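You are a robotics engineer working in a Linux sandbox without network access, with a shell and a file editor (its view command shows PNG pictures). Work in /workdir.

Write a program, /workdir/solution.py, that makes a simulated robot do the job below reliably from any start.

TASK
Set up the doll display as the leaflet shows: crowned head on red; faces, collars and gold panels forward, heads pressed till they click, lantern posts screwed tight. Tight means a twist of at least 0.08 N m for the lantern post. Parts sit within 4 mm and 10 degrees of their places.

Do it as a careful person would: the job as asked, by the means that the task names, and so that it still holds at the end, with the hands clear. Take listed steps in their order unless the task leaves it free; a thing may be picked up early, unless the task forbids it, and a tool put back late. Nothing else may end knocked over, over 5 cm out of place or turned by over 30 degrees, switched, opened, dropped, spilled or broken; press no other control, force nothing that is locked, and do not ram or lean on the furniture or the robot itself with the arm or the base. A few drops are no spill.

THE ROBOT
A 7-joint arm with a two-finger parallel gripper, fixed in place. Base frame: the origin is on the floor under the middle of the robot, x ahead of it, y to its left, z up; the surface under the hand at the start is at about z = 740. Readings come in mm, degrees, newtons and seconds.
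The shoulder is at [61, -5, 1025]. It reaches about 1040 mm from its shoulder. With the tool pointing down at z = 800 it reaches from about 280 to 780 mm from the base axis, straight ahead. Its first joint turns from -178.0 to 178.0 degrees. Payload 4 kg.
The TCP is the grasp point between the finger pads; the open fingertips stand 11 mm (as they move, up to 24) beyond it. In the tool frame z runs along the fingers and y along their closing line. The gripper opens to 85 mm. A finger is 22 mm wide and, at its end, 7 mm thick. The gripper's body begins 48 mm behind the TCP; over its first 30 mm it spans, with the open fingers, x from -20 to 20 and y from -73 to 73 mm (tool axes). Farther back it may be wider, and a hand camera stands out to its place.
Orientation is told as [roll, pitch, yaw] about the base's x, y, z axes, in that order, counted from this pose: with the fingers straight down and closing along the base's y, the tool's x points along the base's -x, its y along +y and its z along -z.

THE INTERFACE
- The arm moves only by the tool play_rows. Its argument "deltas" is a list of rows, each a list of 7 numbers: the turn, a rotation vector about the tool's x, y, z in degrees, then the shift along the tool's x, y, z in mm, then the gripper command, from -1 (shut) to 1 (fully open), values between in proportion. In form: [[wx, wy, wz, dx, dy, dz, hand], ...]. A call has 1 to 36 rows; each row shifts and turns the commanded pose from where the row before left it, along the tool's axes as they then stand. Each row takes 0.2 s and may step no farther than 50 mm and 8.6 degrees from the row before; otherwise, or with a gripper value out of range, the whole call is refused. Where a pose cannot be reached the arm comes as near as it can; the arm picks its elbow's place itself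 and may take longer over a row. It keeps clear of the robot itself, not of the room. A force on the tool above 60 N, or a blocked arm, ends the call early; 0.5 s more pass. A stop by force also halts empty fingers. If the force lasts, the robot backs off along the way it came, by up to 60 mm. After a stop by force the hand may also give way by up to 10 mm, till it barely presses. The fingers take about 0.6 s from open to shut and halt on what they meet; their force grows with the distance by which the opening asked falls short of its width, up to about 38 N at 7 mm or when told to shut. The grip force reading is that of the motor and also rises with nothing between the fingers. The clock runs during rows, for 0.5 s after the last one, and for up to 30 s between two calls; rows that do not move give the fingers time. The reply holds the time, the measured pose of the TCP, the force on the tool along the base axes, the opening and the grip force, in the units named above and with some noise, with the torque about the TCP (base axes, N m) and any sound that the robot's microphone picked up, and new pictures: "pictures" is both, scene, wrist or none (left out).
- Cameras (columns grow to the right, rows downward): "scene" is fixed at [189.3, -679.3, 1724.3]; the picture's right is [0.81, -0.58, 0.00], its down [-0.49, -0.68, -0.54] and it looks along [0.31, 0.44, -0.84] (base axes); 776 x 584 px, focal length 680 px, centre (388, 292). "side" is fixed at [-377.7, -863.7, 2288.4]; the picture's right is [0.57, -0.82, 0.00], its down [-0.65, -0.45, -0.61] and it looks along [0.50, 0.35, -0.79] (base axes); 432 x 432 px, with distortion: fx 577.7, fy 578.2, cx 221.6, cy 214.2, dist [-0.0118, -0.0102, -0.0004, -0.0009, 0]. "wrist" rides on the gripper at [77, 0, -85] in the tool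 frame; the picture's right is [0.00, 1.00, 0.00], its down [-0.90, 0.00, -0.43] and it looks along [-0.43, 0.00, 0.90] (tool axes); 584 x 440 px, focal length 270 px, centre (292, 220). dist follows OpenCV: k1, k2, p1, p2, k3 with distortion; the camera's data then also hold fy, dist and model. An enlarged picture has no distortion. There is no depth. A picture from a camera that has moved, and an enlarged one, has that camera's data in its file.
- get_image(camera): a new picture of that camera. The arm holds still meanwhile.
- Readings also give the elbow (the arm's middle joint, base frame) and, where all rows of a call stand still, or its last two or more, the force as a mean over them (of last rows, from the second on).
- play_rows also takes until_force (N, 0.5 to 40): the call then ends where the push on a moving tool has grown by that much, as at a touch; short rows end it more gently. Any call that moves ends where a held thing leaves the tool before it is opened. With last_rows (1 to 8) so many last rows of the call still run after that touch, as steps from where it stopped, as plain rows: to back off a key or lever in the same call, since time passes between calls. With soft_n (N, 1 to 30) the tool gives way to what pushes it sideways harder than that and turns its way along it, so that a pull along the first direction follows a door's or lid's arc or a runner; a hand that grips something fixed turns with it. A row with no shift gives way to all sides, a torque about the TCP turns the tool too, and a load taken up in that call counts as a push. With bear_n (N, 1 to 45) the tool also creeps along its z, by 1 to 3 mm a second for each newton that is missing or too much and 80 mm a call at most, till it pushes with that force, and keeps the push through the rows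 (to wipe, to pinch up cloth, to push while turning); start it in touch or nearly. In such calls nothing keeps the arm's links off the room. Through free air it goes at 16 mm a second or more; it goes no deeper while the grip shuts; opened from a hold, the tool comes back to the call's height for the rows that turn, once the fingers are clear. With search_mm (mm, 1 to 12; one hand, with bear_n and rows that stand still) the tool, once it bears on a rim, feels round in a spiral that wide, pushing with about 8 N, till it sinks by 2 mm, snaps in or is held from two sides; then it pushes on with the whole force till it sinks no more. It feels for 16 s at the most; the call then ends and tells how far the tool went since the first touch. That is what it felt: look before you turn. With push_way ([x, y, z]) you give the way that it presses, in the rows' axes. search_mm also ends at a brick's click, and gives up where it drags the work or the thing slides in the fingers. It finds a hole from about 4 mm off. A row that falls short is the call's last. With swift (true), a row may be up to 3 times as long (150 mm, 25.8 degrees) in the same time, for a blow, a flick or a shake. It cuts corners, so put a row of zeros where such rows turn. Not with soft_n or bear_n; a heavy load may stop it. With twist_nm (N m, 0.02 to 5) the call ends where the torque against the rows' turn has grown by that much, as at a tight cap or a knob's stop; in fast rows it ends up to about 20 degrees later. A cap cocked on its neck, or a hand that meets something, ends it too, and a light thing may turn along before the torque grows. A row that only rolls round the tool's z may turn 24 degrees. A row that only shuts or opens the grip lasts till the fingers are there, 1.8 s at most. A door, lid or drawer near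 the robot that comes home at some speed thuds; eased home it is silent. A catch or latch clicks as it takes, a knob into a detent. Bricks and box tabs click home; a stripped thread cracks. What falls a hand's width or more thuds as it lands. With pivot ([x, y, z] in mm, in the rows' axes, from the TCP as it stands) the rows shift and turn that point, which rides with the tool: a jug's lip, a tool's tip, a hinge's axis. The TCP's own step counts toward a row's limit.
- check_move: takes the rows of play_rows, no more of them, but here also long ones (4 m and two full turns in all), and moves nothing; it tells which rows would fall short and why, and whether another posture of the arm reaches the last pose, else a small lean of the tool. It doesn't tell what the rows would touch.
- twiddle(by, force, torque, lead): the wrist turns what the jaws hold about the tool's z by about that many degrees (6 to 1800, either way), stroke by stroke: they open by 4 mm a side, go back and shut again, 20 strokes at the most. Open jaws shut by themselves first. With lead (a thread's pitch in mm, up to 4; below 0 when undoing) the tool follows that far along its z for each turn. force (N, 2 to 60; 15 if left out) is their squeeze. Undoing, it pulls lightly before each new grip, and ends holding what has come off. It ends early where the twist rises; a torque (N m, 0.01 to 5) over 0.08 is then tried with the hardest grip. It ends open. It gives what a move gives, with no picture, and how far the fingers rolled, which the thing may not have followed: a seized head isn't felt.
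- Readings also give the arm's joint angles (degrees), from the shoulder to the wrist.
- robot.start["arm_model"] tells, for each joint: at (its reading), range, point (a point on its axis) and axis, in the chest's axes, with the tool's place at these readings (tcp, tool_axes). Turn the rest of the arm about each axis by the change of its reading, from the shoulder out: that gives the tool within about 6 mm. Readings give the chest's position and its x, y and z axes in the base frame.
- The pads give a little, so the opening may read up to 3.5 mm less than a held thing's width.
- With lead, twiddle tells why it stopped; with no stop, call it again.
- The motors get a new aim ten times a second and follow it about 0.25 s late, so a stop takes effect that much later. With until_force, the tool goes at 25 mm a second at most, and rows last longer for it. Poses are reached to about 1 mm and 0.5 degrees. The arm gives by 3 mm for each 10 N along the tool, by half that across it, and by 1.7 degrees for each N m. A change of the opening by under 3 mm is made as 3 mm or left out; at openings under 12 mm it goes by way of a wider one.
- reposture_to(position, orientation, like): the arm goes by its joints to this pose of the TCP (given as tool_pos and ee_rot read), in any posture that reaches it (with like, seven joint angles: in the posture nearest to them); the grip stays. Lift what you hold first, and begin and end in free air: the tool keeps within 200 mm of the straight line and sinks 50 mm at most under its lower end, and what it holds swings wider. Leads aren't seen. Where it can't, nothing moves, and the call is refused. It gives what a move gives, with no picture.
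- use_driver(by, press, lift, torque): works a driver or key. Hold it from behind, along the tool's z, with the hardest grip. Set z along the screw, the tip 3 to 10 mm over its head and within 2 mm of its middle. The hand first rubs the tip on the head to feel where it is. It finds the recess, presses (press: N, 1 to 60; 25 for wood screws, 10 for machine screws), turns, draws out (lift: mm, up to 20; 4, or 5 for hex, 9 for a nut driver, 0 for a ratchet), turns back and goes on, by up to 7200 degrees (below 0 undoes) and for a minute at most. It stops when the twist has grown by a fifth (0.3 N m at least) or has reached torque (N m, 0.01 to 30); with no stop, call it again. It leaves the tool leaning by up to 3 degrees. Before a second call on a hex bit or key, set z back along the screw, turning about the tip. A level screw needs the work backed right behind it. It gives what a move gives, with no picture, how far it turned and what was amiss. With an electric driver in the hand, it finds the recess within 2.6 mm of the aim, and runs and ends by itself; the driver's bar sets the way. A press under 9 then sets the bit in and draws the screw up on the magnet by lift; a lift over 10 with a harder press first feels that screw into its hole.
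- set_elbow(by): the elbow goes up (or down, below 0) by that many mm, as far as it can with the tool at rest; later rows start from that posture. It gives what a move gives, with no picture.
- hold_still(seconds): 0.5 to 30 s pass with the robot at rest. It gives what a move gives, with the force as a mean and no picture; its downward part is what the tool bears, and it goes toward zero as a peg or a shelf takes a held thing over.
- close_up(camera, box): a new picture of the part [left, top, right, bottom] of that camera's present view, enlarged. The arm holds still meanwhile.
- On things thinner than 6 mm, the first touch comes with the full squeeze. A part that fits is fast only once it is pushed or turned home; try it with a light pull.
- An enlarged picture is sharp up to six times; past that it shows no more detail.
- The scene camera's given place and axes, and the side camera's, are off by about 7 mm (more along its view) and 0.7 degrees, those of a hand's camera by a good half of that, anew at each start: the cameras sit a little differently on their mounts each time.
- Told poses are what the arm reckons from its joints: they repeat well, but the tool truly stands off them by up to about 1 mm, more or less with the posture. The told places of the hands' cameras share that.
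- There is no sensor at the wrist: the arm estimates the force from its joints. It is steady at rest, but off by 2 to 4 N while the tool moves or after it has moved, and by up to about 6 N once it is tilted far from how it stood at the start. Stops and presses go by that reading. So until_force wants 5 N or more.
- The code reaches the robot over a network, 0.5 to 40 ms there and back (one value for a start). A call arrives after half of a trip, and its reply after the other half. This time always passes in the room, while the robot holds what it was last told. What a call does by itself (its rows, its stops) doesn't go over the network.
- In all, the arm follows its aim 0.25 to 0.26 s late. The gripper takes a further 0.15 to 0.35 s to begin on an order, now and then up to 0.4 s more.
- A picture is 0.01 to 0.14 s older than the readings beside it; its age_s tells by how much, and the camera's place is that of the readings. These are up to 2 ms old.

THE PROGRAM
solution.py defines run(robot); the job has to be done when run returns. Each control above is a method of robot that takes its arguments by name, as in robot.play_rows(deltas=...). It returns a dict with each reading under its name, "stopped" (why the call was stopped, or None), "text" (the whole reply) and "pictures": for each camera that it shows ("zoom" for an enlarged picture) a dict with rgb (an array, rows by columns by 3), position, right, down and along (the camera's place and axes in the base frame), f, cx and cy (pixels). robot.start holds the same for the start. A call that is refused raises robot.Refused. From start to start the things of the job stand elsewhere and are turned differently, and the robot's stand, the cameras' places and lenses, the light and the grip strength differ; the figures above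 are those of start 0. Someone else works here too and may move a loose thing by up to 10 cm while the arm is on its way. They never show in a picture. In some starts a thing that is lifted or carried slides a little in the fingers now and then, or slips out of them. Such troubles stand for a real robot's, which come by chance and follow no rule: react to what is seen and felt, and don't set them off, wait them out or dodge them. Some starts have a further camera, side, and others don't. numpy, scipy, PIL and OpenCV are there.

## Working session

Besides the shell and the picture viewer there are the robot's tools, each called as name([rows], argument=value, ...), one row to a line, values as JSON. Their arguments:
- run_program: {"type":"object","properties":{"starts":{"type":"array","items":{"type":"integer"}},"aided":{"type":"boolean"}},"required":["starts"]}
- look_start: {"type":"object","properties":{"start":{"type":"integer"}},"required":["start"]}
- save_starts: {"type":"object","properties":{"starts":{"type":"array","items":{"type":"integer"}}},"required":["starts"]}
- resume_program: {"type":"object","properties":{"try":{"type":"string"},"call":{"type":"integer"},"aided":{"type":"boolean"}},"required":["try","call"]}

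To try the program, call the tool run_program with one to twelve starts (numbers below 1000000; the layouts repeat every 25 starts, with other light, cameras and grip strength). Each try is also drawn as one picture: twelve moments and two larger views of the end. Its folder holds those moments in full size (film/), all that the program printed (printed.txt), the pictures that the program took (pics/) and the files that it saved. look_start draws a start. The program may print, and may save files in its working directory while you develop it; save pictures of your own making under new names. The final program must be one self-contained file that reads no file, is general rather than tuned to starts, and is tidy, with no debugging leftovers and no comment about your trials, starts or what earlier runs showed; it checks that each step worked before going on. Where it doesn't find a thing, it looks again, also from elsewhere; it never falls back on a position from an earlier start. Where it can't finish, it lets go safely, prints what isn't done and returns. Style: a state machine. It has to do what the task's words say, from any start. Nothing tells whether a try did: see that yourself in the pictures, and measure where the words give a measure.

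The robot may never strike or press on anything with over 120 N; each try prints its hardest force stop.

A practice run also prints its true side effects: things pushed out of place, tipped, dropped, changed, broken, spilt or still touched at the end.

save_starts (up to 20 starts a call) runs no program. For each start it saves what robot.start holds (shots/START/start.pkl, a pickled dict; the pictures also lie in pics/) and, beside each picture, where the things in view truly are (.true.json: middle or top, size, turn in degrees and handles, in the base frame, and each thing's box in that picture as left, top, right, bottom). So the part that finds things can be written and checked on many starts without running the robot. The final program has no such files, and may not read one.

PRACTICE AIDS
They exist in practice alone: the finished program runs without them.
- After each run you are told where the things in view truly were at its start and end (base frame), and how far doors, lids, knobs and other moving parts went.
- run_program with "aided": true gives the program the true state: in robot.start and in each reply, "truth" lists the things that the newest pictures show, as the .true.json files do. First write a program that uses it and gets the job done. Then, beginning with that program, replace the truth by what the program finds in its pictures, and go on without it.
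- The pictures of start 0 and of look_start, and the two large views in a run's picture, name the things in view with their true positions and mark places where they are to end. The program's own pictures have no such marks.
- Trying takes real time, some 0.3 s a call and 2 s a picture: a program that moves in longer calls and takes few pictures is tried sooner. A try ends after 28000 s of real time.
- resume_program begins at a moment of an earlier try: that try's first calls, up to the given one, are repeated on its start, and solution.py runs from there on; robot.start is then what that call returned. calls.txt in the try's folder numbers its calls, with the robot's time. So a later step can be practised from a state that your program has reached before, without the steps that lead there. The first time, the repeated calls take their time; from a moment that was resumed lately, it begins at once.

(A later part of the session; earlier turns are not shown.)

```bash
cd /workdir && cat src/a_geometry.py src/b_parts.py src/c_arm.py
```

```text
"""Sets up the doll display as the leaflet shows.

All parts are found by fitting their models to pictures of the hand camera.
Lengths are in mm and angles in degrees; a pose is a 4 x 4 matrix in the base frame.
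"""
import contextlib
import itertools
from dataclasses import dataclass

import cv2
import numpy as np
from scipy import ndimage
from scipy.optimize import least_squares
from scipy.sparse.csgraph import dijkstra
from scipy.spatial import KDTree
from scipy.spatial.distance import cdist
from scipy.spatial.transform import Rotation

TABLE_Z = 740.0
UP = np.array([0.0, 0.0, 1.0])


# ---------------------------------------------------------------------------- poses

def turn(axis, degrees):
    """The pose that turns about a coordinate axis; or the poses of many such turns."""
    c, s = np.cos(np.radians(degrees)), np.sin(np.radians(degrees))
    i, j = {"x": (1, 2), "y": (2, 0), "z": (0, 1)}[axis]
    pose = np.eye(4) + np.zeros(np.shape(c) + (1, 1))
    pose[..., i, i], pose[..., i, j], pose[..., j, i], pose[..., j, j] = c, -s, s, c
    return pose


def shift(x, y=0.0, z=0.0):
    pose = np.eye(4)
    pose[:3, 3] = x, y, z
    return pose


def motion(step):
    """The pose of a shift (step[:3]) and a rotation vector (step[3:]); or the poses of many such steps."""
    step = np.asarray(step, float)
    pose = np.tile(np.eye(4), step.shape[:-1] + (1, 1))
    pose[..., :3, :3] = Rotation.from_rotvec(step[..., 3:], degrees=True).as_matrix()
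    pose[..., :3, 3] = step[..., :3]
    return pose


def nudged(pose, step):
    """The pose shifted along, and turned in place about, the base axes."""
    out = pose.copy()
    out[:3, :3] = motion(step)[:3, :3] @ pose[:3, :3]
    out[:3, 3] += step[:3]
    return out


def difference(pose, origin):
    """The step with which nudged() takes origin to pose."""
    rotation = Rotation.from_matrix(pose[:3, :3] @ origin[:3, :3].T)
    return np.r_[pose[:3, 3] - origin[:3, 3], rotation.as_rotvec(degrees=True)]


def inverse(pose):
    return np.linalg.inv(pose)


def apply(pose, points):
    return np.asarray(points, float) @ pose[:3, :3].T + pose[:3, 3]


def unit(vectors):
    return vectors / np.maximum(np.linalg.norm(vectors, axis=-1, keepdims=True), 1e-9)


def angle_between(a, b):
    return np.degrees(np.arccos(np.clip(unit(a) @ unit(b), -1, 1)))


def heading(vector):
    return np.degrees(np.arctan2(*np.asarray(vector).T[1::-1])).T


def lean(pose):
    return angle_between(pose[..., :3, 2], UP)


def wrap(degrees, period=360.0):
    return (degrees + period / 2) % period - period / 2


# ---------------------------------------------------------------------------- solids

def outline(corners, spacing=2.0, closed=True):
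    """Points along a polygon, clear of its corners, and their tangents."""
    corners = np.asarray(corners, float)
    ends = np.roll(corners, -1, axis=0)
    points, tangents = [], []
    for a, b in list(zip(corners, ends))[:None if closed else -1]:
        count = int(np.clip(np.linalg.norm(b - a) / spacing, 5, 40))
        points.append(a + np.outer(np.arange(1, count + 1) / (count + 1), b - a))
        tangents.append(np.tile(unit(b - a), (count, 1)))
    return np.vstack(points), np.vstack(tangents)


def rectangle(width, depth, pose):
    return outline(apply(pose, [(x * width / 2, y * depth / 2, 0) for x, y in ((-1, -1), (1, -1), (1, 1), (-1, 1))]))


def circle(radius, pose):
    angles = np.linspace(0, 2 * np.pi, int(np.clip(4 * radius, 24, 60)), endpoint=False)
    spokes = np.c_[np.cos(angles), np.sin(angles), 0 * angles]
    return apply(pose, radius * spokes), np.cross(UP, spokes) @ pose[:3, :3].T


class Box:
    """A block that stands on the origin of its pose."""

    def __init__(self, size, material, pose=np.eye(4), crisp=True):
        self.half = np.asarray(size, float) / 2
        self.material, self.crisp = material, crisp
        self.pose = pose @ shift(0, 0, self.half[2])
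        self.local = inverse(self.pose)
        self.centre, self.radius = self.pose[:3, 3], np.linalg.norm(self.half)
        self.corners = self.half * np.array(list(itertools.product((-1, 1), repeat=3)))

    def contains(self, points):
        return (np.abs(apply(self.local, points)) < self.half - 0.3).all(axis=-1)

    def surface(self, spacing):
        """Rows of point, normal and area; and the material of each row."""
        rows = []
        for k in range(3):
            i, j = (k + 1) % 3, (k + 2) % 3
            counts = np.ceil(2 * self.half / spacing).astype(int)
            u, v = np.meshgrid(*[((np.arange(counts[n]) + 0.5) / counts[n] * 2 - 1) * self.half[n] for n in (i, j)])
            for side in (-1, 1):
                face = np.zeros((u.size, 7))
                face[:, i], face[:, j], face[:, k], face[:, 3 + k] = u.ravel(), v.ravel(), side * self.half[k], side
                face[:, 6] = 4 * self.half[i] * self.half[j] / u.size
                rows.append(face)
        rows = np.vstack(rows)
        rows[:, :3], rows[:, 3:6] = apply(self.pose, rows[:, :3]), rows[:, 3:6] @ self.pose[:3, :3].T
        return rows, [self.material] * len(rows)

    def edges(self, eye):
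        x, y, z = self.half
        lines = [rectangle(2 * x, 2 * y, self.pose @ shift(0, 0, h)) for h in (-z, z)]
        return lines + [outline(apply(self.pose, [(i, j, -z), (i, j, z)]), closed=False) for i in (-x, x) for j in (-y, y)]


class Lathe:
    """A solid of revolution. Each row of its profile, from the bottom up, is a radius, a height
    and the material of the band that begins there."""

    def __init__(self, profile, pose=np.eye(4), crisp=True):
        self.corners = np.array([row[:2] for row in profile], float)
        self.materials = [row[2] for row in profile[:-1]]
        self.pose, self.local, self.crisp = pose, inverse(pose), crisp
        along = unit(np.diff(self.corners, axis=0))
        self.normals = np.c_[along[:, 1], -along[:, 0]]
        low, high = self.corners[:, 1].min(), self.corners[:, 1].max()
        self.centre = apply(pose, [0, 0, (low + high) / 2])
        self.radius = np.hypot(self.corners[:, 0].max(), (high - low) / 2)
        self.rim = self.bands(2.0)

    def contains(self, points):
        local = apply(self.local, points)
        return np.hypot(local[..., 0], local[..., 1]) + 0.3 < np.interp(
            local[..., 2], self.corners[:, 1] + np.linspace(0.3, -0.3, len(self.corners)) * (self.corners[:, 0] == 0),
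            self.corners[:, 0], left=0, right=0)

    def bands(self, spacing):
        """Rows of radius, height, normal (two columns), length and band along the profile."""
        rows = []
        for k, (a, b) in enumerate(zip(self.corners, self.corners[1:])):
            length = np.linalg.norm(b - a)
            count = int(np.ceil(length / spacing))
            rows += [[*(a + (b - a) * (n + 0.5) / count), *self.normals[k], length / count, k] for n in range(count)]
        return np.array(rows)

    def surface(self, spacing):
        rows, materials = [], []
        for r, z, out, up, length, band in self.bands(spacing):
            count = int(np.ceil(2 * np.pi * r / spacing))
            angles = (np.arange(count) + z) * 2 * np.pi / count
            c, s, one = np.cos(angles), np.sin(angles), np.ones(count)
            rows.append(np.c_[r * c, r * s, z * one, out * c, out * s, up * one, 2 * np.pi * r * length / count * one])
            materials += [self.materials[int(band)]] * count
        rows = np.vstack(rows)
        rows[:, :3], rows[:, 3:6] = apply(self.pose, rows[:, :3]), rows[:, 3:6] @ self.pose[:3, :3].T
        return rows, materials

    def edges(self, eye):
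        """The sharp rings, and the limb as it is seen from the eye."""
        sharp = np.sum(self.normals[1:] * self.normals[:-1], axis=1) < 0.9
        lines = [circle(r, self.pose @ shift(0, 0, z)) for r, z in self.corners[1:-1][sharp]]
        eye = apply(self.local, eye)
        angles = np.linspace(0, 2 * np.pi, 61)[:, None]
        r, z, out, up = self.rim[:, :4].T
        c, s, one = np.cos(angles), np.sin(angles), np.ones_like(angles)
        grid = np.stack([r * c, r * s, z * one, out * c, out * s, up * one], axis=-1)
        facing = np.sum(grid[..., 3:] * (eye - grid[..., :3]), axis=-1)
        smooth = np.sum(self.rim[1:, 2:4] * self.rim[:-1, 2:4], axis=1) >= 0.9
        for a, b, allowed in ((np.s_[:-1], np.s_[1:], True), (np.s_[:, :-1], np.s_[:, 1:], smooth)):
            crossing = (facing[a] * facing[b] < 0) & allowed
            share = (facing[a][crossing] / (facing[a] - facing[b])[crossing])[:, None]
            limb = grid[a][crossing] * (1 - share) + grid[b][crossing] * share
            tangents = unit(np.cross(limb[:, 3:], eye - limb[:, :3]))
            lines.append((apply(self.pose, limb[:, :3]), tangents @ self.pose[:3, :3].T))
        return lines


def rod(radius, height, material, pose=np.eye(4), chamfer=0.01, crisp=True):
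    return Lathe([(0, 0, material), (radius, 0, material), (radius, height - chamfer, material),
                  (radius - chamfer, height, material), (0, height, material)], pose, crisp)


def arc(radius, half_height, centre, low, high, material, count=14):
    """The profile of a spheroid between two heights."""
    angles = np.linspace(*np.arcsin(np.clip((np.array([low, high]) - centre) / half_height, -1, 1)), count + 1)
    return [(round(radius * np.cos(a), 6), centre + half_height * np.sin(a), material) for a in angles]


def hidden(solids, points, eye):
    """Which points have one of the solids between them and the eye."""
    behind = np.zeros(len(points), bool)
    rays, lengths = unit(eye - points), np.linalg.norm(eye - points, axis=1)
    for solid in solids:
        nearest = np.sum((solid.centre - points) * rays, axis=1)
        miss = np.linalg.norm(points + nearest[:, None] * rays - solid.centre, axis=1)
        near = ~behind & (miss < solid.radius) & (nearest > -solid.radius)
        if near.any():
            first = np.maximum(nearest[near] - solid.radius, 0.8)
            last = np.minimum(nearest[near] + solid.radius, lengths[near])
            steps = first[:, None] + np.outer(last - first, np.linspace(0, 1, 40) ** 1.3)
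            behind[near] = solid.contains(points[near, None] + steps[..., None] * rays[near, None]).any(axis=1)
    return behind


class Shape:
    """A rigid thing: solids, printed or cut lines (marks), and a paint that overrides materials."""

    def __init__(self, solids, marks=(), paint=None):
        self.solids, self.marks, self.paint = solids, list(marks), paint
        self.sampled = {}
        points = self.surface(4.0)[0]
        self.bounds = np.array([points.min(axis=0), points.max(axis=0)])
        self.centre = self.bounds.mean(axis=0)
        self.radius = np.linalg.norm(points - self.centre, axis=1).max()
        self.hull = points[np.unique((points @ np.array(list(itertools.product(range(-2, 3), repeat=3))).T).argmax(axis=0))]

    def edges(self, eye):
        """The points and tangents of the edges that show from the eye."""
        lines = self.marks + [line for solid in self.solids if solid.crisp for line in solid.edges(eye)]
        points, tangents = (np.vstack(column) for column in zip(*lines))
        shown = ~hidden(self.solids, points, eye)
        return points[shown], tangents[shown]

    def surface(self, spacing):
        """Points, normals, areas and materials of the outer surface."""
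        if spacing not in self.sampled:
            patches = [solid.surface(spacing) for solid in self.solids]
            rows = np.vstack([patch[0] for patch in patches])
            materials = np.array(sum((patch[1] for patch in patches), []), object)
            outer = ~np.any([solid.contains(rows[:, :3] + 0.8 * rows[:, 3:6]) for solid in self.solids], axis=0)
            rows, materials = rows[outer], materials[outer]
            if self.paint:
                self.paint(*rows[:, :3].T, materials)
            self.sampled[spacing] = rows[:, :3], rows[:, 3:6], rows[:, 6], materials
        return self.sampled[spacing]


# ---------------------------------------------------------------------------- the kit
# A part's origin is the middle of the face that it is seated on; z is up and -y is its front.

def bearing(x, y):
    """The angle round a part, counted from its front."""
    return np.degrees(np.arctan2(x, -y))


def curve(points):
    points = np.asarray(points, float)
    return points, unit(np.gradient(points, axis=0))


def around(radius, angle, z):
    """The points at these radii, bearings and heights."""
    radius, angle, z = np.broadcast_arrays(radius, np.radians(angle), z)
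    return np.c_[radius * np.sin(angle), -radius * np.cos(angle), z]


def bore(radius, chamfer, height):
    """The marks of a chamfered round hole through a part."""
    rings = (radius + chamfer, 0), (radius, 0.85), (radius, height - 0.85), (radius + chamfer, height)
    return [circle(r, shift(0, 0, z)) for r, z in rings]


def square_bore(width, height):
    return [rectangle(width, width, shift(0, 0, z)) for z in (0, height)]


def tub_shape():
    def paint(x, y, z, material):
        material[np.hypot(x, y) < 4.2] = "any"

    hoops = [circle(14 + 3 * z / 26, shift(0, 0, z)) for z in (4.7, 6.3, 18.7, 20.3)]
    wall = Lathe([(0, 0, "wood"), (14, 0, "wood"), (17, 26, "wood"), (0, 26, "wood")])
    return Shape([wall], bore(4.2, 1.05, 26) + hoops, paint)


def post_shape():
    return Shape([Lathe([(0, 0, "black"), (12.35, 0, "black"), (12.35, 7.5, "black"), (9.15, 13.7, "black"),
                         (6.7, 13.7, "black"), (6.7, 58, "gold"), (10.8, 64, "gold"), (2.85, 64, "gold"),
                         (2.85, 82.9, "gold"), (2.05, 83.7, "gold"), (0, 83.7, "gold")])])


def mat_shape():
    def paint(x, y, z, material):
        material[(abs(y) > 23.7) | (np.maximum(abs(x), abs(y)) < 4.5)] = "any"

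    return Shape([Box((69.6, 47.6, 13.7), "rush")], square_bore(8.85, 13.7), paint)


def body_shape(cloth):
    def girth(z):
        return 25.9 * np.sqrt(1 - ((z - 14) / 31) ** 2)

    def collar(angle):
        return 27.5 + 14 * abs(angle) / 87

    def paint(x, y, z, material):
        angle = bearing(x, y)
        robe = material == cloth
        material[robe & (abs(angle) < 45) & (z < 22)] = "any"
        material[robe & (abs(angle) < 87) & (abs(z - collar(angle) + 3.7) < 1.2)] = "gold"
        material[robe & (abs(angle) < 87) & (abs(z - collar(angle)) < 1.2)] = "white"
        material[np.maximum(abs(x), abs(y)) < 4.3] = "any"

    heights = np.linspace(16, 41, 22)
    seams = [curve(around(girth(heights) + 0.3, angle + np.degrees(side / girth(heights)), heights))
             for angle in (-150, -90, 90, 150) for side in (-0.55, 0.55)]
    robe = Lathe([(0, 0, "any")] + arc(25.9, 23, 14, 0, 14, cloth, 5)[:-1] + arc(25.9, 31, 14, 14, 42.9, cloth)[:-1]
                 + [(9.3, 43.2, "wood"), (0, 43.2, "wood")])
    return Shape([robe], square_bore(8.55, 43.2) + seams, paint)


def head_shape(headgear, nape):
    """nape is the height at which the hair ends behind."""
< truncated lines 349-397 >
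....05) @ turn("z", 20), shift(0, 72), shift(87.75, 56.05) @ turn("z", -20)]
BLOCK_HOLES = [shift(x, y, 20) for x in (-30, 30) for y in (-30, 30)]
RACK_SLOTS = [shift(0, y, 4) for y in (-50, 0, 50)]


def plinth_shape():
    """The origin is the middle of the felt."""
    def paint(x, y, z, material):
        material[(abs(z) < 0.1) & (abs(x) < 154) & (abs(y) < 84)] = "felt"

    solids = [Box((320, 180, 24), "black", shift(0, 0, -24), crisp=False)]
    solids += [rod(3, 11.6, "gold", stud, 0.9) for stud in STUDS] + [rod(4, 9.2, "wood", dowel, 0.7) for dowel in DOWELS]
    solids += [Box((8.4, 8.4, 30), "wood", peg) for peg in PEGS] + [Box((90, 16, 15.3), "black", slot) for slot in SLOTS]
    return Shape(solids, [rectangle(308, 168.2, np.eye(4))], paint)


def leaflet_shape():
    """The origin is the middle of the lower edge."""
    def paint(x, y, z, material):
        material[(z > 14) & (z < 75) & (abs(x) < 60) | (z > 14) & (z < 60) & (abs(x + 135) < 40)] = "any"
        material[(x > 78) & (x < 200) & (z > 10) & (z < 66) & (y < z * np.tan(np.radians(30.5)) + 1)] = "felt"

    board = Box((420, 12, 300), "white", turn("x", -30.5) @ shift(0, 6), crisp=False)
    return Shape([board], [rectangle(420, 300, turn("x", 59.5) @ shift(0, 150))], paint)


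@dataclass(frozen=True)
class Grip:
    """A way to pinch a part across its axis."""
    height: float
    width: float
    depths: tuple                  # how far the fingertips may pass the axis, the best first
    yaws: tuple = ()               # of the tool about the part's axis; any if none is given
    pitches: tuple = (0, 135)      # the least and the most between the tool's axis and the part's
    cants: tuple = (0,)            # of the closing line, out of the plane across the part's axis
    cost: float = 0

    def tool(self, yaw, pitch, cant=0):
        """The tool's pose in the part's frame."""
        depth = shift(0, 0, self.depths[0] - fingertip(self.width))
        return shift(0, 0, self.height) @ turn("z", yaw) @ turn("x", cant) @ turn("y", pitch) @ FLIP @ depth


@dataclass(eq=False)
class Kind:
    name: str
    shape: Shape
    colour: str                    # the material by which it is spotted
    period: float = 0              # the turn after which it looks the same; 0 if it is round
    grips: tuple = ()
    lead: float = 0                # how far above its seat it meets what holds it
    rests: tuple = (np.eye(4),)    # how it can lie on a flat top
    usual: int = 1                 # how many of these ways, counted from the first, it comes in
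    proud: float = 0               # how far above its seat it stands till it is pressed or screwed
    plain: float = 1               # the share of its surface that is free of ornaments

    def __post_init__(self):
        points, _, areas, materials = self.shape.surface(4.0)
        self.patch = np.average(points, axis=0, weights=areas * (materials == self.colour))
        self.patch_radius = np.sqrt(areas[materials == self.colour].sum()) / 3
        self.rest_groups = [rests for rests in (self.rests[:self.usual], self.rests[self.usual:]) if rests]


@dataclass(eq=False)
class Thing:
    kind: Kind
    place: np.ndarray = None       # its pose in the frame of its holder, or in the base frame; None if unknown
    holder: object = None          # the thing or the arm that it moves with

    @property
    def known(self):
        return self.place is not None and getattr(self.holder, "known", True)

    @property
    def pose(self):
        return self.place if self.holder is None else self.holder.pose @ self.place

    @pose.setter
    def pose(self, pose):
        self.place = pose if self.holder is None else inverse(self.holder.pose) @ pose

    @property
    def centre(self):
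        return apply(self.pose, self.kind.shape.centre)

    def hand_over(self, holder):
        pose, self.holder = self.pose, holder
        self.pose = pose


def lying(tilt, height, radius, roll=0.0):
    """A part tipped by an angle, with its axis this radius above the top at this height on it."""
    return shift(0, 0, radius) @ turn("x", tilt) @ shift(0, 0, -height) @ turn("z", roll)


def body_kind(name, cloth):
    return Kind(name, body_shape(cloth), cloth, 360, (Grip(14, 51.8, (10, 7, 4)),), 18.5,
                (np.eye(4), lying(180, 21.6, 21.6), lying(90, 14, 25.9)), plain=0.6)


def head_kind(name, shape):
    rests = tuple(lying(tilt, 15.8, 14.7, roll) for tilt in (90, 70, 110) for roll in range(90, 450, 45))
    return Kind(name, shape, "black", 360, (Grip(15.8, 29.4, (12, 8, 5, 3), cants=(0, 15, -15, 30, -30)),), 13.5, rests, 8, 4.5)


def tree_kind(name, leaves):
    return Kind(name, tree_shape(leaves), leaves, 0, (Grip(49.5, 40, (15, 10, 6)),), 16.8,
                (np.eye(4), lying(71, 49.5, 20)), plain=0.85)


PLINTH = Kind("plinth", plinth_shape(), "felt", 360, rests=(shift(0, 0, 24),))
LEAFLET = Kind("leaflet", leaflet_shape(), "felt", 360)
BLOCK = Kind("block", Shape([Box((110, 110, 20), "wood")], [circle(4.45, hole) for hole in BLOCK_HOLES]), "wood", 90)
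RACK = Kind("rack", Shape([Box((106.6, 136.3, 26), "wood")]), "wood", 360)
TUB = Kind("tub", tub_shape(), "wood", 0, (Grip(24, 34, (18, 14, 10, 6)),), 9.2,
           (np.eye(4), lying(180, 13, 13), lying(83.4, 13, 15.4)))
POST = Kind("lantern post", post_shape(), "black", 0,
            (Grip(63, 21.6, (10, 6), pitches=(0, 40)), Grip(3.75, 24.7, (9, 6, 3), pitches=(75, 105), cost=4),
             *[Grip(height, 13.4, (10, 6, 4, 2), pitches=(32, 135), cost=cost) for height, cost in ((27, 2), (46, 2), (38, 1))]), 11.6,
            (lying(91.3, 38, 11.5), np.eye(4)), proud=4.5)
MAT = Kind("mat", mat_shape(), "rush", 180,
           (Grip(7, 47.6, (4.5, 2, 0, -2), (0, 180)), Grip(7, 69.6, (4.5, 2, 0, -2), (90, 270), cost=1)), 32,
           (np.eye(4), lying(90, 6.85, 23.8)))
BLUE_BODY, RED_BODY = body_kind("blue body", "blue"), body_kind("red body", "red")
CAPPED_HEAD = head_kind("capped head", head_shape(cap(), 9.7))
CROWNED_HEAD = head_kind("crowned head", head_shape(crown(), 3.2))
GLOBE = Kind("lantern globe", globe_shape(), "white", 0, (Grip(17, 42, (13, 10, 7)),), 19.7, (np.eye(4), lying(90, 17, 21)))
GREEN_TREE, PINK_TREE = tree_kind("green tree", "green"), tree_kind("pink tree", "pink")
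PANEL = Kind("screen panel", panel_shape(), "black", 360,
             (Grip(108, 5.8, (10,), (0, 180)), Grip(108, 81.7, (8, 0), (90, 270), cost=2)), 15,
             (lying(90, 62, 2.9), lying(-90, 62, 2.9)))

BY_FACES = PANEL.grips[0]
HEADS = (CAPPED_HEAD, CROWNED_HEAD)
TREES = (GREEN_TREE, PINK_TREE)

# The parts in the order of the leaflet's steps, with their places on the plinth.
LEAFLET_ORDER = [
    *[(TUB, seat) for seat in DOWELS],
    *[(POST, seat) for seat in STUDS],
    *[(MAT, seat) for seat in PEGS],
    *[(kind, shift(0, 0, 13.7) @ seat) for kind, seat in zip((BLUE_BODY, RED_BODY), PEGS)],
    *[(kind, shift(0, 0, 56.9) @ seat) for kind, seat in zip(HEADS, PEGS)],
    *[(GLOBE, shift(0, 0, 64) @ seat) for seat in STUDS],
    *[(kind, shift(0, 0, 9.2) @ seat) for kind, seat in zip(TREES, DOWELS)],
    *[(PANEL, seat) for seat in SLOTS],
]


def alike(kind, pose):
    """Poses in which a part looks the same."""
    return [pose @ turn("z", angle) for angle in np.arange(0, 360, kind.period or 15)]


def twist_between(pose, reference):
    """The turn about its own z that brings a pose nearest to the reference."""
    between = inverse(pose) @ reference
    return heading([between[0, 0] + between[1, 1], between[1, 0] - between[0, 1]])


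def matched(period, pose, reference):
    """Of the poses in which a part of this period looks the same, the one that is nearest to the reference."""
    angle = twist_between(pose, reference)
    return pose @ turn("z", angle - (wrap(angle, period) if period else 0))


def mismatch(kind, pose, reference):
    """The distance and the angle between two poses of a part, as far as they show."""
    middles = [apply(p, (0, 0, kind.shape.centre[2])) for p in (pose, reference)]
    return np.linalg.norm(np.subtract(*middles)), np.linalg.norm(difference(matched(kind.period, pose, reference), reference)[3:])


# ---------------------------------------------------------------------------- the arm
# A posture holds the joints 1, 2, 4, 5, 6 and 7, with the elbow in the arm's upright plane.

SHOULDER = np.array([60.0, 0.0, 1024.7])
UPPER_ARM, FOREARM, WRIST = 420.8, 314.3, 309.5
LIMITS = np.array([[-110, 0, 11, -125, 14, -172], [130, 110, 138, 125, 110, 172]], float)
FULL_GAP = 85.0
FOREARM_BOX = np.array([[(-48, 0, -FOREARM), (48, 48, 0)]])
FLIP = turn("y", 180)
CAMERA = shift(77, 0, -85) @ turn("y", -25.52) @ turn("z", 90)


class Trouble(Exception):
    """A step did not go as it should."""


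def tool_at(point, yaw, pitch=0.0):
    """The tool's pose; with a positive pitch the fingers swing toward the camera's side."""
    return shift(*point) @ turn("z", yaw) @ turn("y", pitch) @ FLIP


def raised(pose, height):
    return shift(0, 0, height) @ pose


def posture(pose):
    """The posture that gives this pose of the tool, or comes nearest to it; or those of many poses."""
    wrist = pose[..., :3, 3] - WRIST * pose[..., :3, 2] - SHOULDER
    span = np.clip(np.linalg.norm(wrist, axis=-1), UPPER_ARM - FOREARM + 1, UPPER_ARM + FOREARM - 1e-3)
    swing = heading(wrist)
    elbow = np.degrees(np.arccos((span ** 2 - UPPER_ARM ** 2 - FOREARM ** 2) / (2 * UPPER_ARM * FOREARM)))
    lift = np.degrees(np.arctan2(np.hypot(wrist[..., 0], wrist[..., 1]), wrist[..., 2])
                      - np.arccos((UPPER_ARM ** 2 + span ** 2 - FOREARM ** 2) / (2 * UPPER_ARM * span)))
    hand = turn("y", -lift - elbow) @ turn("z", -swing) @ pose
    return np.stack([swing, lift, elbow, -heading(hand[..., 2]), lean(hand), -heading(hand[..., 2, :2] * [1, -1])], axis=-1)


def forearm_pose(q):
    return shift(*SHOULDER) @ turn("z", q[0]) @ turn("y", q[1]) @ shift(0, 0, UPPER_ARM) @ turn("y", q[2]) @ shift(0, 0, FOREARM)


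def tool_pose(q):
    return forearm_pose(q) @ turn("z", -q[3]) @ turn("y", q[4]) @ turn("z", 180 - q[5]) @ shift(0, 0, WRIST)


def strain(pose):
    """How near a pose comes to the joints' limits; infinite beyond them."""
    share = np.abs(2 * (posture(pose) - LIMITS[0]) / (LIMITS[1] - LIMITS[0]) - 1)
    return np.where(share.max(axis=-1) > 1, np.inf, np.sum(share[..., 2:] ** 4 + 1.5 * share[..., 2:] ** 16, axis=-1))


def fingertip(gap):
    """How far the fingertips stand beyond the TCP."""
    return np.sqrt(57.15 ** 2 - (37.6 - (FULL_GAP - gap) / 2) ** 2) - 32


def hand_boxes(gap):
    """The hand as boxes (low and high corner) in the tool's frame; all are mirrored in y."""
    y, z = gap / 2, fingertip(gap)
    return np.array([[(-11, y, z - 38), (11, y + 7.5, z)],
                     [(-13, y + 4, z - 38), (13, y + 14, z - 9)],
                     [(-20, y + 2, z - 58), (20, y + 33, z - 37)],
                     [(-22, 0, -105), (22, 62 + gap / 6, z - 52)],
                     [(-64, 0, -140), (46, 44, -78)],
                     [(46, 0, -125), (106, 20, -74)],
                     [(40, 0, -205), (92, 53, -130)],
                     [(-58, 0, -370), (58, 58, -130)]], float)


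class Arm:
    """Moves the robot by poses, and keeps its latest readings."""

    def __init__(self, robot):
        self.robot, self.opening, self.clicked = robot, FULL_GAP, False
        self.read(robot.start)
        self.aim = self.pose

    def read(self, reply):
        self.reply, self.gap, self.joints = reply, reply["finger_gap"], np.array(reply["joint angles"])
        self.clicked |= any(sound in str(reply.get("heard")) for sound in ("snap", "click"))
        self.pose = shift(*reply["tool_pos"])
        self.pose[:3, :3] = Rotation.from_euler("xyz", reply["ee_rot"], degrees=True).as_matrix() @ FLIP[:3, :3]

    def follow(self, path, stride=48.0, sweep=8.4, rest=0, **options):
        """Goes straight from pose to pose. False if a force or a twist ended the move early."""
        rows, at, hand = [], self.aim, float(2 * self.opening / FULL_GAP - 1)
        for pose in path:
            step = difference(pose, at)
            count = int(max(np.linalg.norm(step[:3]) / stride, np.linalg.norm(step[3:]) / sweep)) + 1
            for _ in range(count):
                local = step.reshape(2, 3)[::-1] @ at[:3, :3] / count
                rows.append(local.ravel().tolist() + [hand])
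                at = nudged(at, step / count)
        rows += [[0.0] * 6 + [hand]] * rest
        for first in range(0, len(rows), 36):
            self.read(self.robot.play_rows(deltas=rows[first:first + 36], **options))
            short = any(key.startswith("out of reach") for key in self.reply)
            if short or self.reply["stopped"]:
                self.aim = self.pose
                if short:
                    raise Trouble("a pose was out of reach")
                return False
        # The robot does not tell its commanded pose, so the one kept here is drawn toward the readings.
        self.aim = nudged(at, (1.0 if "bear_n" in options else 0.25) * difference(self.pose, at))
        return True

    def go(self, pose, **options):
        return self.follow([pose], **options)

    def settle(self, pose, **options):
        """Goes to a pose, and corrects what it misses it by."""
        self.go(pose, **options)
        if np.abs(difference(self.pose, pose)).max() > 0.5:
            self.aim = self.pose
            self.go(pose)

    def set_fingers(self, gap, rest=1):
        self.opening = min(gap, FULL_GAP)
        self.follow([], rest=rest)

    def twist(self, point):
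        """The torque on the tool about the vertical through a point."""
        return (self.reply["torque"] + np.cross(self.pose[:3, 3] - point, self.reply["contact_force"]) / 1000)[2]

    @property
    def wound(self):
        """How far the wrist's joints are off the plain posture."""
        return np.abs(self.joints[4:] - posture(self.pose)[3:]).max()

    def straighten(self):
        """Brings the elbow back into the arm's upright plane."""
        if self.wound > 22:
            self.read(self.robot.set_elbow(by=200))
            self.aim = self.pose

    def picture(self, box=None):
        """A picture of the hand camera, or an enlarged part of one."""
        reply = self.robot.get_image(camera="wrist") if box is None else self.robot.close_up(camera="wrist", box=box)
        if "tool_pos" in reply:
            self.read(reply)
        return reply["pictures"]["wrist" if box is None else "zoom"]

    def reposture(self, pose):
        """Goes to a pose by the joints, into its plain posture."""
        orientation = Rotation.from_matrix((pose @ FLIP)[:3, :3]).as_euler("xyz", degrees=True)
        self.read(self.robot.reposture_to(position=pose[:3, 3].tolist(), orientation=orientation.tolist(),
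                                          like=np.insert(posture(pose), 2, 0).tolist()))
        self.aim = self.pose
```

```bash
cd /workdir && sed -n 75,130p src/b_parts.py; cat src/e_plan.py
```

```text
def head_shape(headgear, nape):
    """nape is the height at which the hair ends behind."""
    def girth(z):
        return np.sqrt(14.7 ** 2 - (z - 15.8) ** 2)

    def paint(x, y, z, material):
        material[(material == "black") & (z < np.where(abs(bearing(x, y)) < 62, 21.7, nape))] = "white"

    heights = np.linspace(nape + 1, 21, 14)
    hairline = [curve(around(girth(heights), side, heights)) for side in (-62, 62)]
    hairline += [curve(around(girth(21.7), np.linspace(-58, 58, 24), 21.7))]
    if nape > 4:
        hairline += [curve(around(girth(nape), np.linspace(66, 294, 36), nape))]
    neck = Lathe([(0, -13.5, "wood"), (3.2, -13.5, "wood"), (4, -12.5, "wood"), (4, 0, "white"), (8, 0, "white"),
                  (8, 3.2, "white"), (0, 3.2, "white")])
    return Shape([neck, Lathe(arc(14.7, 14.7, 15.8, 1.1, 30.5, "black", 20))] + headgear, hairline, paint)


def crown():
    spikes = rod(7.5, 7, "any", shift(0, 0, 35.2), crisp=False)
    return [Lathe([(0, 29, "gold"), (6.2, 29, "gold"), (8.75, 35.2, "gold"), (0, 35.2, "gold")]), spikes]


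def cap():
    tail = Box((7, 2.2, 19), "black", shift(0, 5, 33.4))
    return [Lathe([(0, 29, "black"), (7, 29, "black"), (5.3, 36, "black"), (0, 36, "black")]), tail]


def globe_shape():
    def paint(x, y, z, material):
        material[np.hypot(x, y) < 4] = "any"

    paper = Lathe([(0, 0, "white")] + arc(21, 21, 17, 0, 34, "white") + [(0, 34, "white")])
    return Shape([paper], bore(3.35, 1.05, 34), paint)


def tree_shape(leaves):
    return Shape([rod(3.9, 31, "bark"), Lathe(arc(20, 20, 49.5, 29.5, 69.5, leaves, 20))])


def panel_shape():
    def paint(x, y, z, material):
        material[(y < -2.8) & (abs(x) < 37.1) & (abs(z - 62.2) < 57.8)] = "gilt"

    return Shape([Box((81.7, 5.8, 124.5), "black")], [rectangle(74.2, 115.6, shift(0, -2.95, 62.2) @ turn("x", 90))], paint)


STUDS = [shift(x, -8) for x in (-133, 133)]
DOWELS = [shift(x, -60) for x in (-82, 82)]
PEGS = [shift(x, 8) for x in (-42, 42)]
SLOTS = [shift(-87.75, 56.05) @ turn("z", 20), shift(0, 72), shift(87.75, 56.05) @ turn("z", -20)]
BLOCK_HOLES = [shift(x, y, 20) for x in (-30, 30) for y in (-30, 30)]
RACK_SLOTS = [shift(0, y, 4) for y in (-50, 0, 50)]



# ---------------------------------------------------------------------------- planning

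NEAR = 1.5          # the least room between the fingers and anything else, at a part
FREE = 14.0         # the least room on the way
AMPLE = 35.0        # the room beyond which more makes no difference
CRUISE = 80.0       # the height above the table at which the fingers clear any loose part
APPROACH = 55.0     # the height from which a part is approached, and to which the hand withdraws
SLACK = 11.0        # how far the fingers open between two strokes of screwing
HOVER = 16.0        # how far above its holder a part is looked at
SWAY = np.array([10, 10, 7, 4, 5, 1.4])        # about how many mm the hand moves for a degree of each joint


class Obstacles:
    """The table and the surfaces of things."""

    def __init__(self, things):
        clouds = [apply(thing.pose, thing.kind.shape.surface(4.0)[0]) for thing in things]
        points = np.vstack([np.empty((0, 3))] + clouds).astype(np.float32)
        self.points = points[np.argsort(points[:, 2])]
        self.x, self.y, self.z = self.points.T.copy()

    def room(self, pose, boxes):
        """The distance between boxes at a pose and the nearest obstacle, up to AMPLE."""
        low, high = extent(pose, boxes) + [[-AMPLE], [AMPLE]]
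        level = slice(np.searchsorted(self.z, np.float32(low[2])), None)
        x, y = self.x[level], self.y[level]
        x, y, z = apply(inverse(pose), self.points[level][(x > low[0]) & (x < high[0]) & (y > low[1]) & (y < high[1])]).T
        y, room = np.abs(y), AMPLE + min(0, low[2] - TABLE_Z)
        for (x0, y0, z0), (x1, y1, z1) in boxes if len(x) else ():
            across = y - y1 if y0 <= 0 else np.maximum(y0 - y, y - y1)
            distance = np.maximum(np.maximum(np.maximum(x0 - x, x - x1), np.maximum(z0 - z, z - z1)), across)
            room = distance.min(initial=room)
        return room

    def arm_room(self, pose, gap):
        """The room for the hand and, if it is low, for the forearm."""
        room = self.room(pose, hand_boxes(gap))
        return room if lean(pose) > 145 or room < 0 else min(room, self.room(forearm_pose(posture(pose)), FOREARM_BOX))

    def room_above(self, pose, gap, least):
        """The least room for the hand as it rises from a pose."""
        boxes, room = hand_boxes(gap), np.inf
        for rise in np.linspace(0, APPROACH, 6):
            room = min(room, self.room(raised(pose, rise), boxes))
            if room < least:
                break
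        return room


def extent(pose, boxes):
    """The low and the high corner of the space that boxes at a pose take up."""
    spans = boxes.copy()
    spans[:, 0, 1] = -boxes[:, 1, 1]
    middle, half = apply(pose, spans.mean(axis=1)), (spans[:, 1] - spans[:, 0]) / 2 @ np.abs(pose[:3, :3].T)
    return np.array([(middle - half).min(axis=0), (middle + half).max(axis=0)])


class Roadmap:
    """Finds free ways for the hand, with these fingers' gap and this load: a part with its pose in the tool's frame."""

    def __init__(self, obstacles, gap, load=None):
        self.obstacles, self.gap, self.load = obstacles, gap, load
        self.postures, self.rooms, self.places, self.legs = [], [], [], {}

    def room(self, pose):
        room = self.obstacles.arm_room(pose, self.gap)
        return min(room, self.obstacles.room(pose @ self.load.pose, self.load.kind.shape.bounds[None])) if self.load else room

    def add(self, pose, least):
        """Makes a pose a stop of the map, if it is in reach and has so much room."""
        room = self.room(pose)
        if least is not None and (room < least or np.isinf(strain(pose))):
            return False
        self.postures.append(posture(pose))
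        self.rooms.append(room)
        self.places.append([*pose[:2, 3], extent(pose, hand_boxes(self.gap))[0, 2] - TABLE_Z])
        return True

    def leg(self, first, second):
        """The poses from one stop to another, a row apart and closer where there is little room, with the least room.
        The room may fall short of FREE only near a stop where it does."""
        a, b = self.postures[first], self.postures[second]
        coarse = [tool_pose(q) for q in np.linspace(a, b, 5)]
        steps = np.array([difference(p, q) for p, q in zip(coarse, coarse[1:])])
        length = 4.2 * np.linalg.norm(steps.reshape(-1, 2, 3) * [[1], [5.7]], axis=-1).max() + 1e-6
        poses, gone, rooms = [], 0.0, [self.rooms[first]]
        while gone < length:
            stride = np.clip(4 + 1.2 * rooms[-1], 8, 46)
            gone += (length - gone) / np.ceil((length - gone) / stride) + 1e-9
            poses.append(tool_pose(a + (b - a) * gone / length))
            rooms.append(self.room(poses[-1]))
            if rooms[-1] < min(FREE, self.rooms[first] - 1 + gone / 15, self.rooms[second] - 1 + (length - gone) / 15):
                return None, 0
        return poses, min(rooms)

    def shortest(self, first, last):
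        """The best way through the stops, whose legs are checked only as they come up. Low and tight legs count longer."""
        places = np.array(self.places)
        aside, lowness = cdist(places[:, :2], places[:, :2]), np.maximum(CRUISE - places[:, 2], 0) / 20
        lengths = cdist(self.postures * SWAY, self.postures * SWAY) + 5 + np.maximum(aside - 15, 0) * np.add.outer(lowness, lowness)

        def charge(pair):
            poses, room = self.legs[pair]
            lengths[pair] = lengths[pair] + (aside[pair] + 1) * max(FREE - room, 0) if poses else np.inf

        for pair in self.legs:
            charge(pair)
        for _ in range(150):
            before, stops = dijkstra(lengths, indices=first, return_predecessors=True)[1], [last]
            if before[last] < 0:
                break
            while stops[0] != first:
                stops.insert(0, before[stops[0]])
            fresh = [pair for pair in zip(stops, stops[1:]) if pair not in self.legs]
            if not fresh:
                return [pose for pair in zip(stops, stops[1:]) for pose in self.legs[pair][0]]
            for pair in fresh:
                self.legs[pair] = self.leg(*pair)
                charge(pair)
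        return None

    def route(self, start, end):
        """Tries with stops straight above both ends and with the arm drawn in; then adds stops at random."""
        for pose in (start, end):
            self.add(pose, None)
        for pose, room in zip((start, end), self.rooms):
            for height in (15, 35, 60, 90, 130, 180):
                if not self.add(raised(pose, height), min(room - 1, NEAR)):
                    break
            q = self.postures[-1] if height > 15 else posture(pose)
            for share in (0.15, 0.4, 1.0):
                self.add(tool_pose(q + share * (np.array([q[0], 10, 80, 0, 90, q[5]]) - q)), FREE)
        for _ in range(12):
            if path := self.shortest(0, 1):
                return path
            for _ in range(30):
                near = RANDOM.integers(len(self.postures)) if RANDOM.random() < 0.6 else RANDOM.integers(2)
                pose = tool_pose(self.postures[near] + RANDOM.normal(size=6) / SWAY * RANDOM.choice([15, 40, 100]))
                if lean(pose) > 105:
                    self.add(pose, min(FREE, self.rooms[near] + 2))
        raise Trouble("there is no free way")


def viewpoints(target, distance, spin=0.0, tilts=(10, 20, 30, 40, 0), rolls=(0,)):
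    """Poses within reach from which the camera sees a point, above the fingers."""
    for tilt, roll in itertools.product(tilts, rolls):
        tool = turn("z", heading(target - SHOULDER)) @ turn("x", roll) @ tool_at((0, 0, 0), 180, tilt) @ turn("z", spin)
        tool = shift(*target - apply(tool @ CAMERA, distance * unit(np.array([0, -0.3, 1.0])))) @ tool
        if np.isfinite(strain(tool)) and lean(tool) > 115:
            yield tool


def front_views(thing, distance, spins):
    """Viewpoints of a thing. Those come first that look down on it at a slant and from its front; a panel's back will do too."""
    poses = np.array([pose for spin in spins for pose in viewpoints(thing.centre, distance, spin, range(-20, 56, 8), range(-50, 51, 10))])
    rays = (inverse(thing.pose) @ poses @ CAMERA)[:, :3, 3] - thing.kind.shape.centre
    aside = np.abs(bearing(rays[:, 0], rays[:, 1]))
    cost = np.abs(angle_between(rays, UP) - 42) + 0.25 * aside + 40 * np.sin(np.radians(aside)) * (thing.kind is PANEL)
    return poses[np.argsort(cost + 2 * strain(poses) + np.abs(posture(poses)[:, 5]) / 30)]


def survey_poses(offset=0.0):
    """An outer and an inner sweep, which show all of the table that the arm reaches."""
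    bearings, poses = np.arange(-70, 81, 30) + offset, []
    for radius, distance, tilt, sweep in ((730, 440, 25, bearings), (450, 420, 10, bearings[::-1])):
        for angle in sweep:
            poses += viewpoints(apply(shift(*SHOULDER[:2]) @ turn("z", angle), (radius, 0, TABLE_Z)), distance, tilts=[tilt])
    return poses


@dataclass
class Transfer:
    grip: Grip
    grasp: np.ndarray  # the tool's pose in the part's frame
    goal: np.ndarray
    gaps: tuple        # the fingers' openings before the part is taken and after it is set down
    cost: float


def grasps(kind, pose):
    """The ways to grasp a part at this pose: their grips, the tool's poses in the part's frame, and their costs."""
    up, grips, tools, costs = pose[2, :3], [], [], []
    level = heading(up) if np.hypot(up[0], up[1]) > 0.1 else 0.0
    for grip in kind.grips:
        pitches = [pitch for pitch in np.arange(-135, 136, 7.5) if grip.pitches[0] <= abs(pitch) <= grip.pitches[1]]
        yaw, pitch, cant = np.reshape(np.meshgrid(grip.yaws or level + np.arange(0, 360, 7.5), pitches, grip.cants), (3, -1))
        grips += [grip] * len(yaw)
        tools.append(grip.tool(yaw, pitch, cant))
        costs.append(grip.cost + np.abs(cant) / 15)
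    return np.array(grips), np.vstack(tools), np.concatenate(costs)


def awkwardness(tools):
    """What speaks against working at these poses of the tool, and rising from them."""
    tilt, roll = 180 - lean(tools), np.abs(tools[..., 2, 1])
    cost = np.maximum(strain(tools), strain(raised(tools, APPROACH))) + tilt / 50 + (tilt / 40) ** 2 + 4 * roll
    return np.where((tilt < 66) & (roll < 0.55), cost, np.inf)


def stance(thing, tool, width, obstacles, least):
    """The best opening of the fingers round a part, and the room that they have then."""
    options, room = [(-np.inf, 0.0)], obstacles.arm_room(tool, width)
    if room >= least:
        own = Obstacles([thing])
        for gap in sorted({min(width + slack, FULL_GAP) for slack in (7, 13, 22)}):
            within = own.room_above(tool, gap, least)
            if within >= least:
                options.append((min(room, within, obstacles.room_above(tool, gap, least) + 0.01 * within), gap))
    return max(options)[::-1]


def transfers(thing, goals, others, held=None, least=NEAR, variant=0):
    """The ways to take a part and set it at one of these poses in one grasp, the best first.
    held is the grip of a part that is in the hand already. Each variant above 0 favours another heading of the hand."""
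    kind, obstacles, goals, stances, found = thing.kind, Obstacles(others), np.array(goals), {}, []
    if held:
        grips, tools, costs = np.array([held]), inverse(thing.place)[None], np.zeros(1)
    else:
        grips, tools, costs = grasps(kind, thing.pose)
        favoured = 1.5 * (variant > 0) * turn("z", 137 * variant)[:3, 0]
        costs = costs + awkwardness(thing.pose @ tools) - (thing.pose @ tools)[:, :3, 0] @ favoured
        grips, tools, costs = (column[np.isfinite(costs)] for column in (grips, tools, costs))
    costs = costs[:, None] + awkwardness(goals @ tools[:, None])

    def stance_at(pose, grasp, width):
        key = width, (pose @ grasp + 0.001).round(1).tobytes()
        if key not in stances:
            stances[key] = stance(Thing(kind, pose), pose @ grasp, width, obstacles, least)
        return stances[key]

    blocked = np.zeros(len(grips), bool)
    for k, n in zip(*np.unravel_index(np.argsort(costs, axis=None)[:np.isfinite(costs).sum()], costs.shape)):
        while found and found[-1].cost < costs[k, n] + 0.5:
            yield found.pop()
        grip, usable = grips[k], False
        for rank, depth in enumerate(() if blocked[k] else grip.depths[:1 if held else None]):
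            grasp = tools[k] @ shift(0, 0, depth - grip.depths[0])
            before = (0, AMPLE) if held else stance_at(thing.pose, grasp, grip.width)
            usable |= before[1] >= least
            if before[1] >= least and (after := stance_at(goals[n], grasp, grip.width))[1] >= least:
                cost = costs[k, n] + 0.3 * rank + sum(2 / max(room, 0.5) - 0.18 for _, room in (before, after))
                found.append(Transfer(grip, grasp, goals[n], (before[0] or after[0], after[0]), cost))
                found.sort(key=lambda transfer: -transfer.cost)
        blocked[k] = not usable
    yield from reversed(found)


def free_spots(near, things, table):
    """Two places on the table with room around them, in easy reach and not far from a point."""
    grid = floor_plan(0)[::5, ::5].reshape(-1, 3)
    grid = grid[[inset(table, point) > 70 for point in grid]]
    clearance = KDTree(Obstacles(things).points[:, :2]).query(grid[:, :2])[0]
    worth = np.minimum(clearance, 110) - 0.25 * abs(np.linalg.norm((grid - SHOULDER)[:, :2], axis=1) - 520) \
        - 0.02 * np.linalg.norm(grid - near, axis=1)
    first = grid[worth.argmax()]
    return first, grid[(worth - 1000 * (np.linalg.norm(grid - first, axis=1) < 150)).argmax()]


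def plan_strokes(post, others):
    """The pitch of the tool and its yaws, from first to last, for the strokes that screw a post down."""
    grip, obstacles, options = POST.grips[0], Obstacles(others), []
    boxes, yaws = hand_boxes(grip.width + SLACK), np.arange(720, 0, -7.5)
    for pitch in (0, 10, 20, 30, 37, -10, -20, -30, -37):
        tools = [post.pose @ grip.tool(yaw, pitch) for yaw in yaws[:48]]
        free = [np.isfinite(strain(tool)) and obstacles.room(tool, boxes) > 5 for tool in tools] * 2
        for first in range(48):
            if free[first] and np.isfinite(strain(raised(tools[first], APPROACH))):
                count = min((free[first:] + [False]).index(False), 37)
                options.append((count * (1 if pitch else 2.5) - 0.1 * abs(pitch), pitch, yaws[first:first + count]))
    _, pitch, yaws = max(options, key=lambda option: option[0], default=(0, 0, ()))
    if len(yaws) < 5:
        raise Trouble("there is no room to turn the post")
    return pitch, yaws
```

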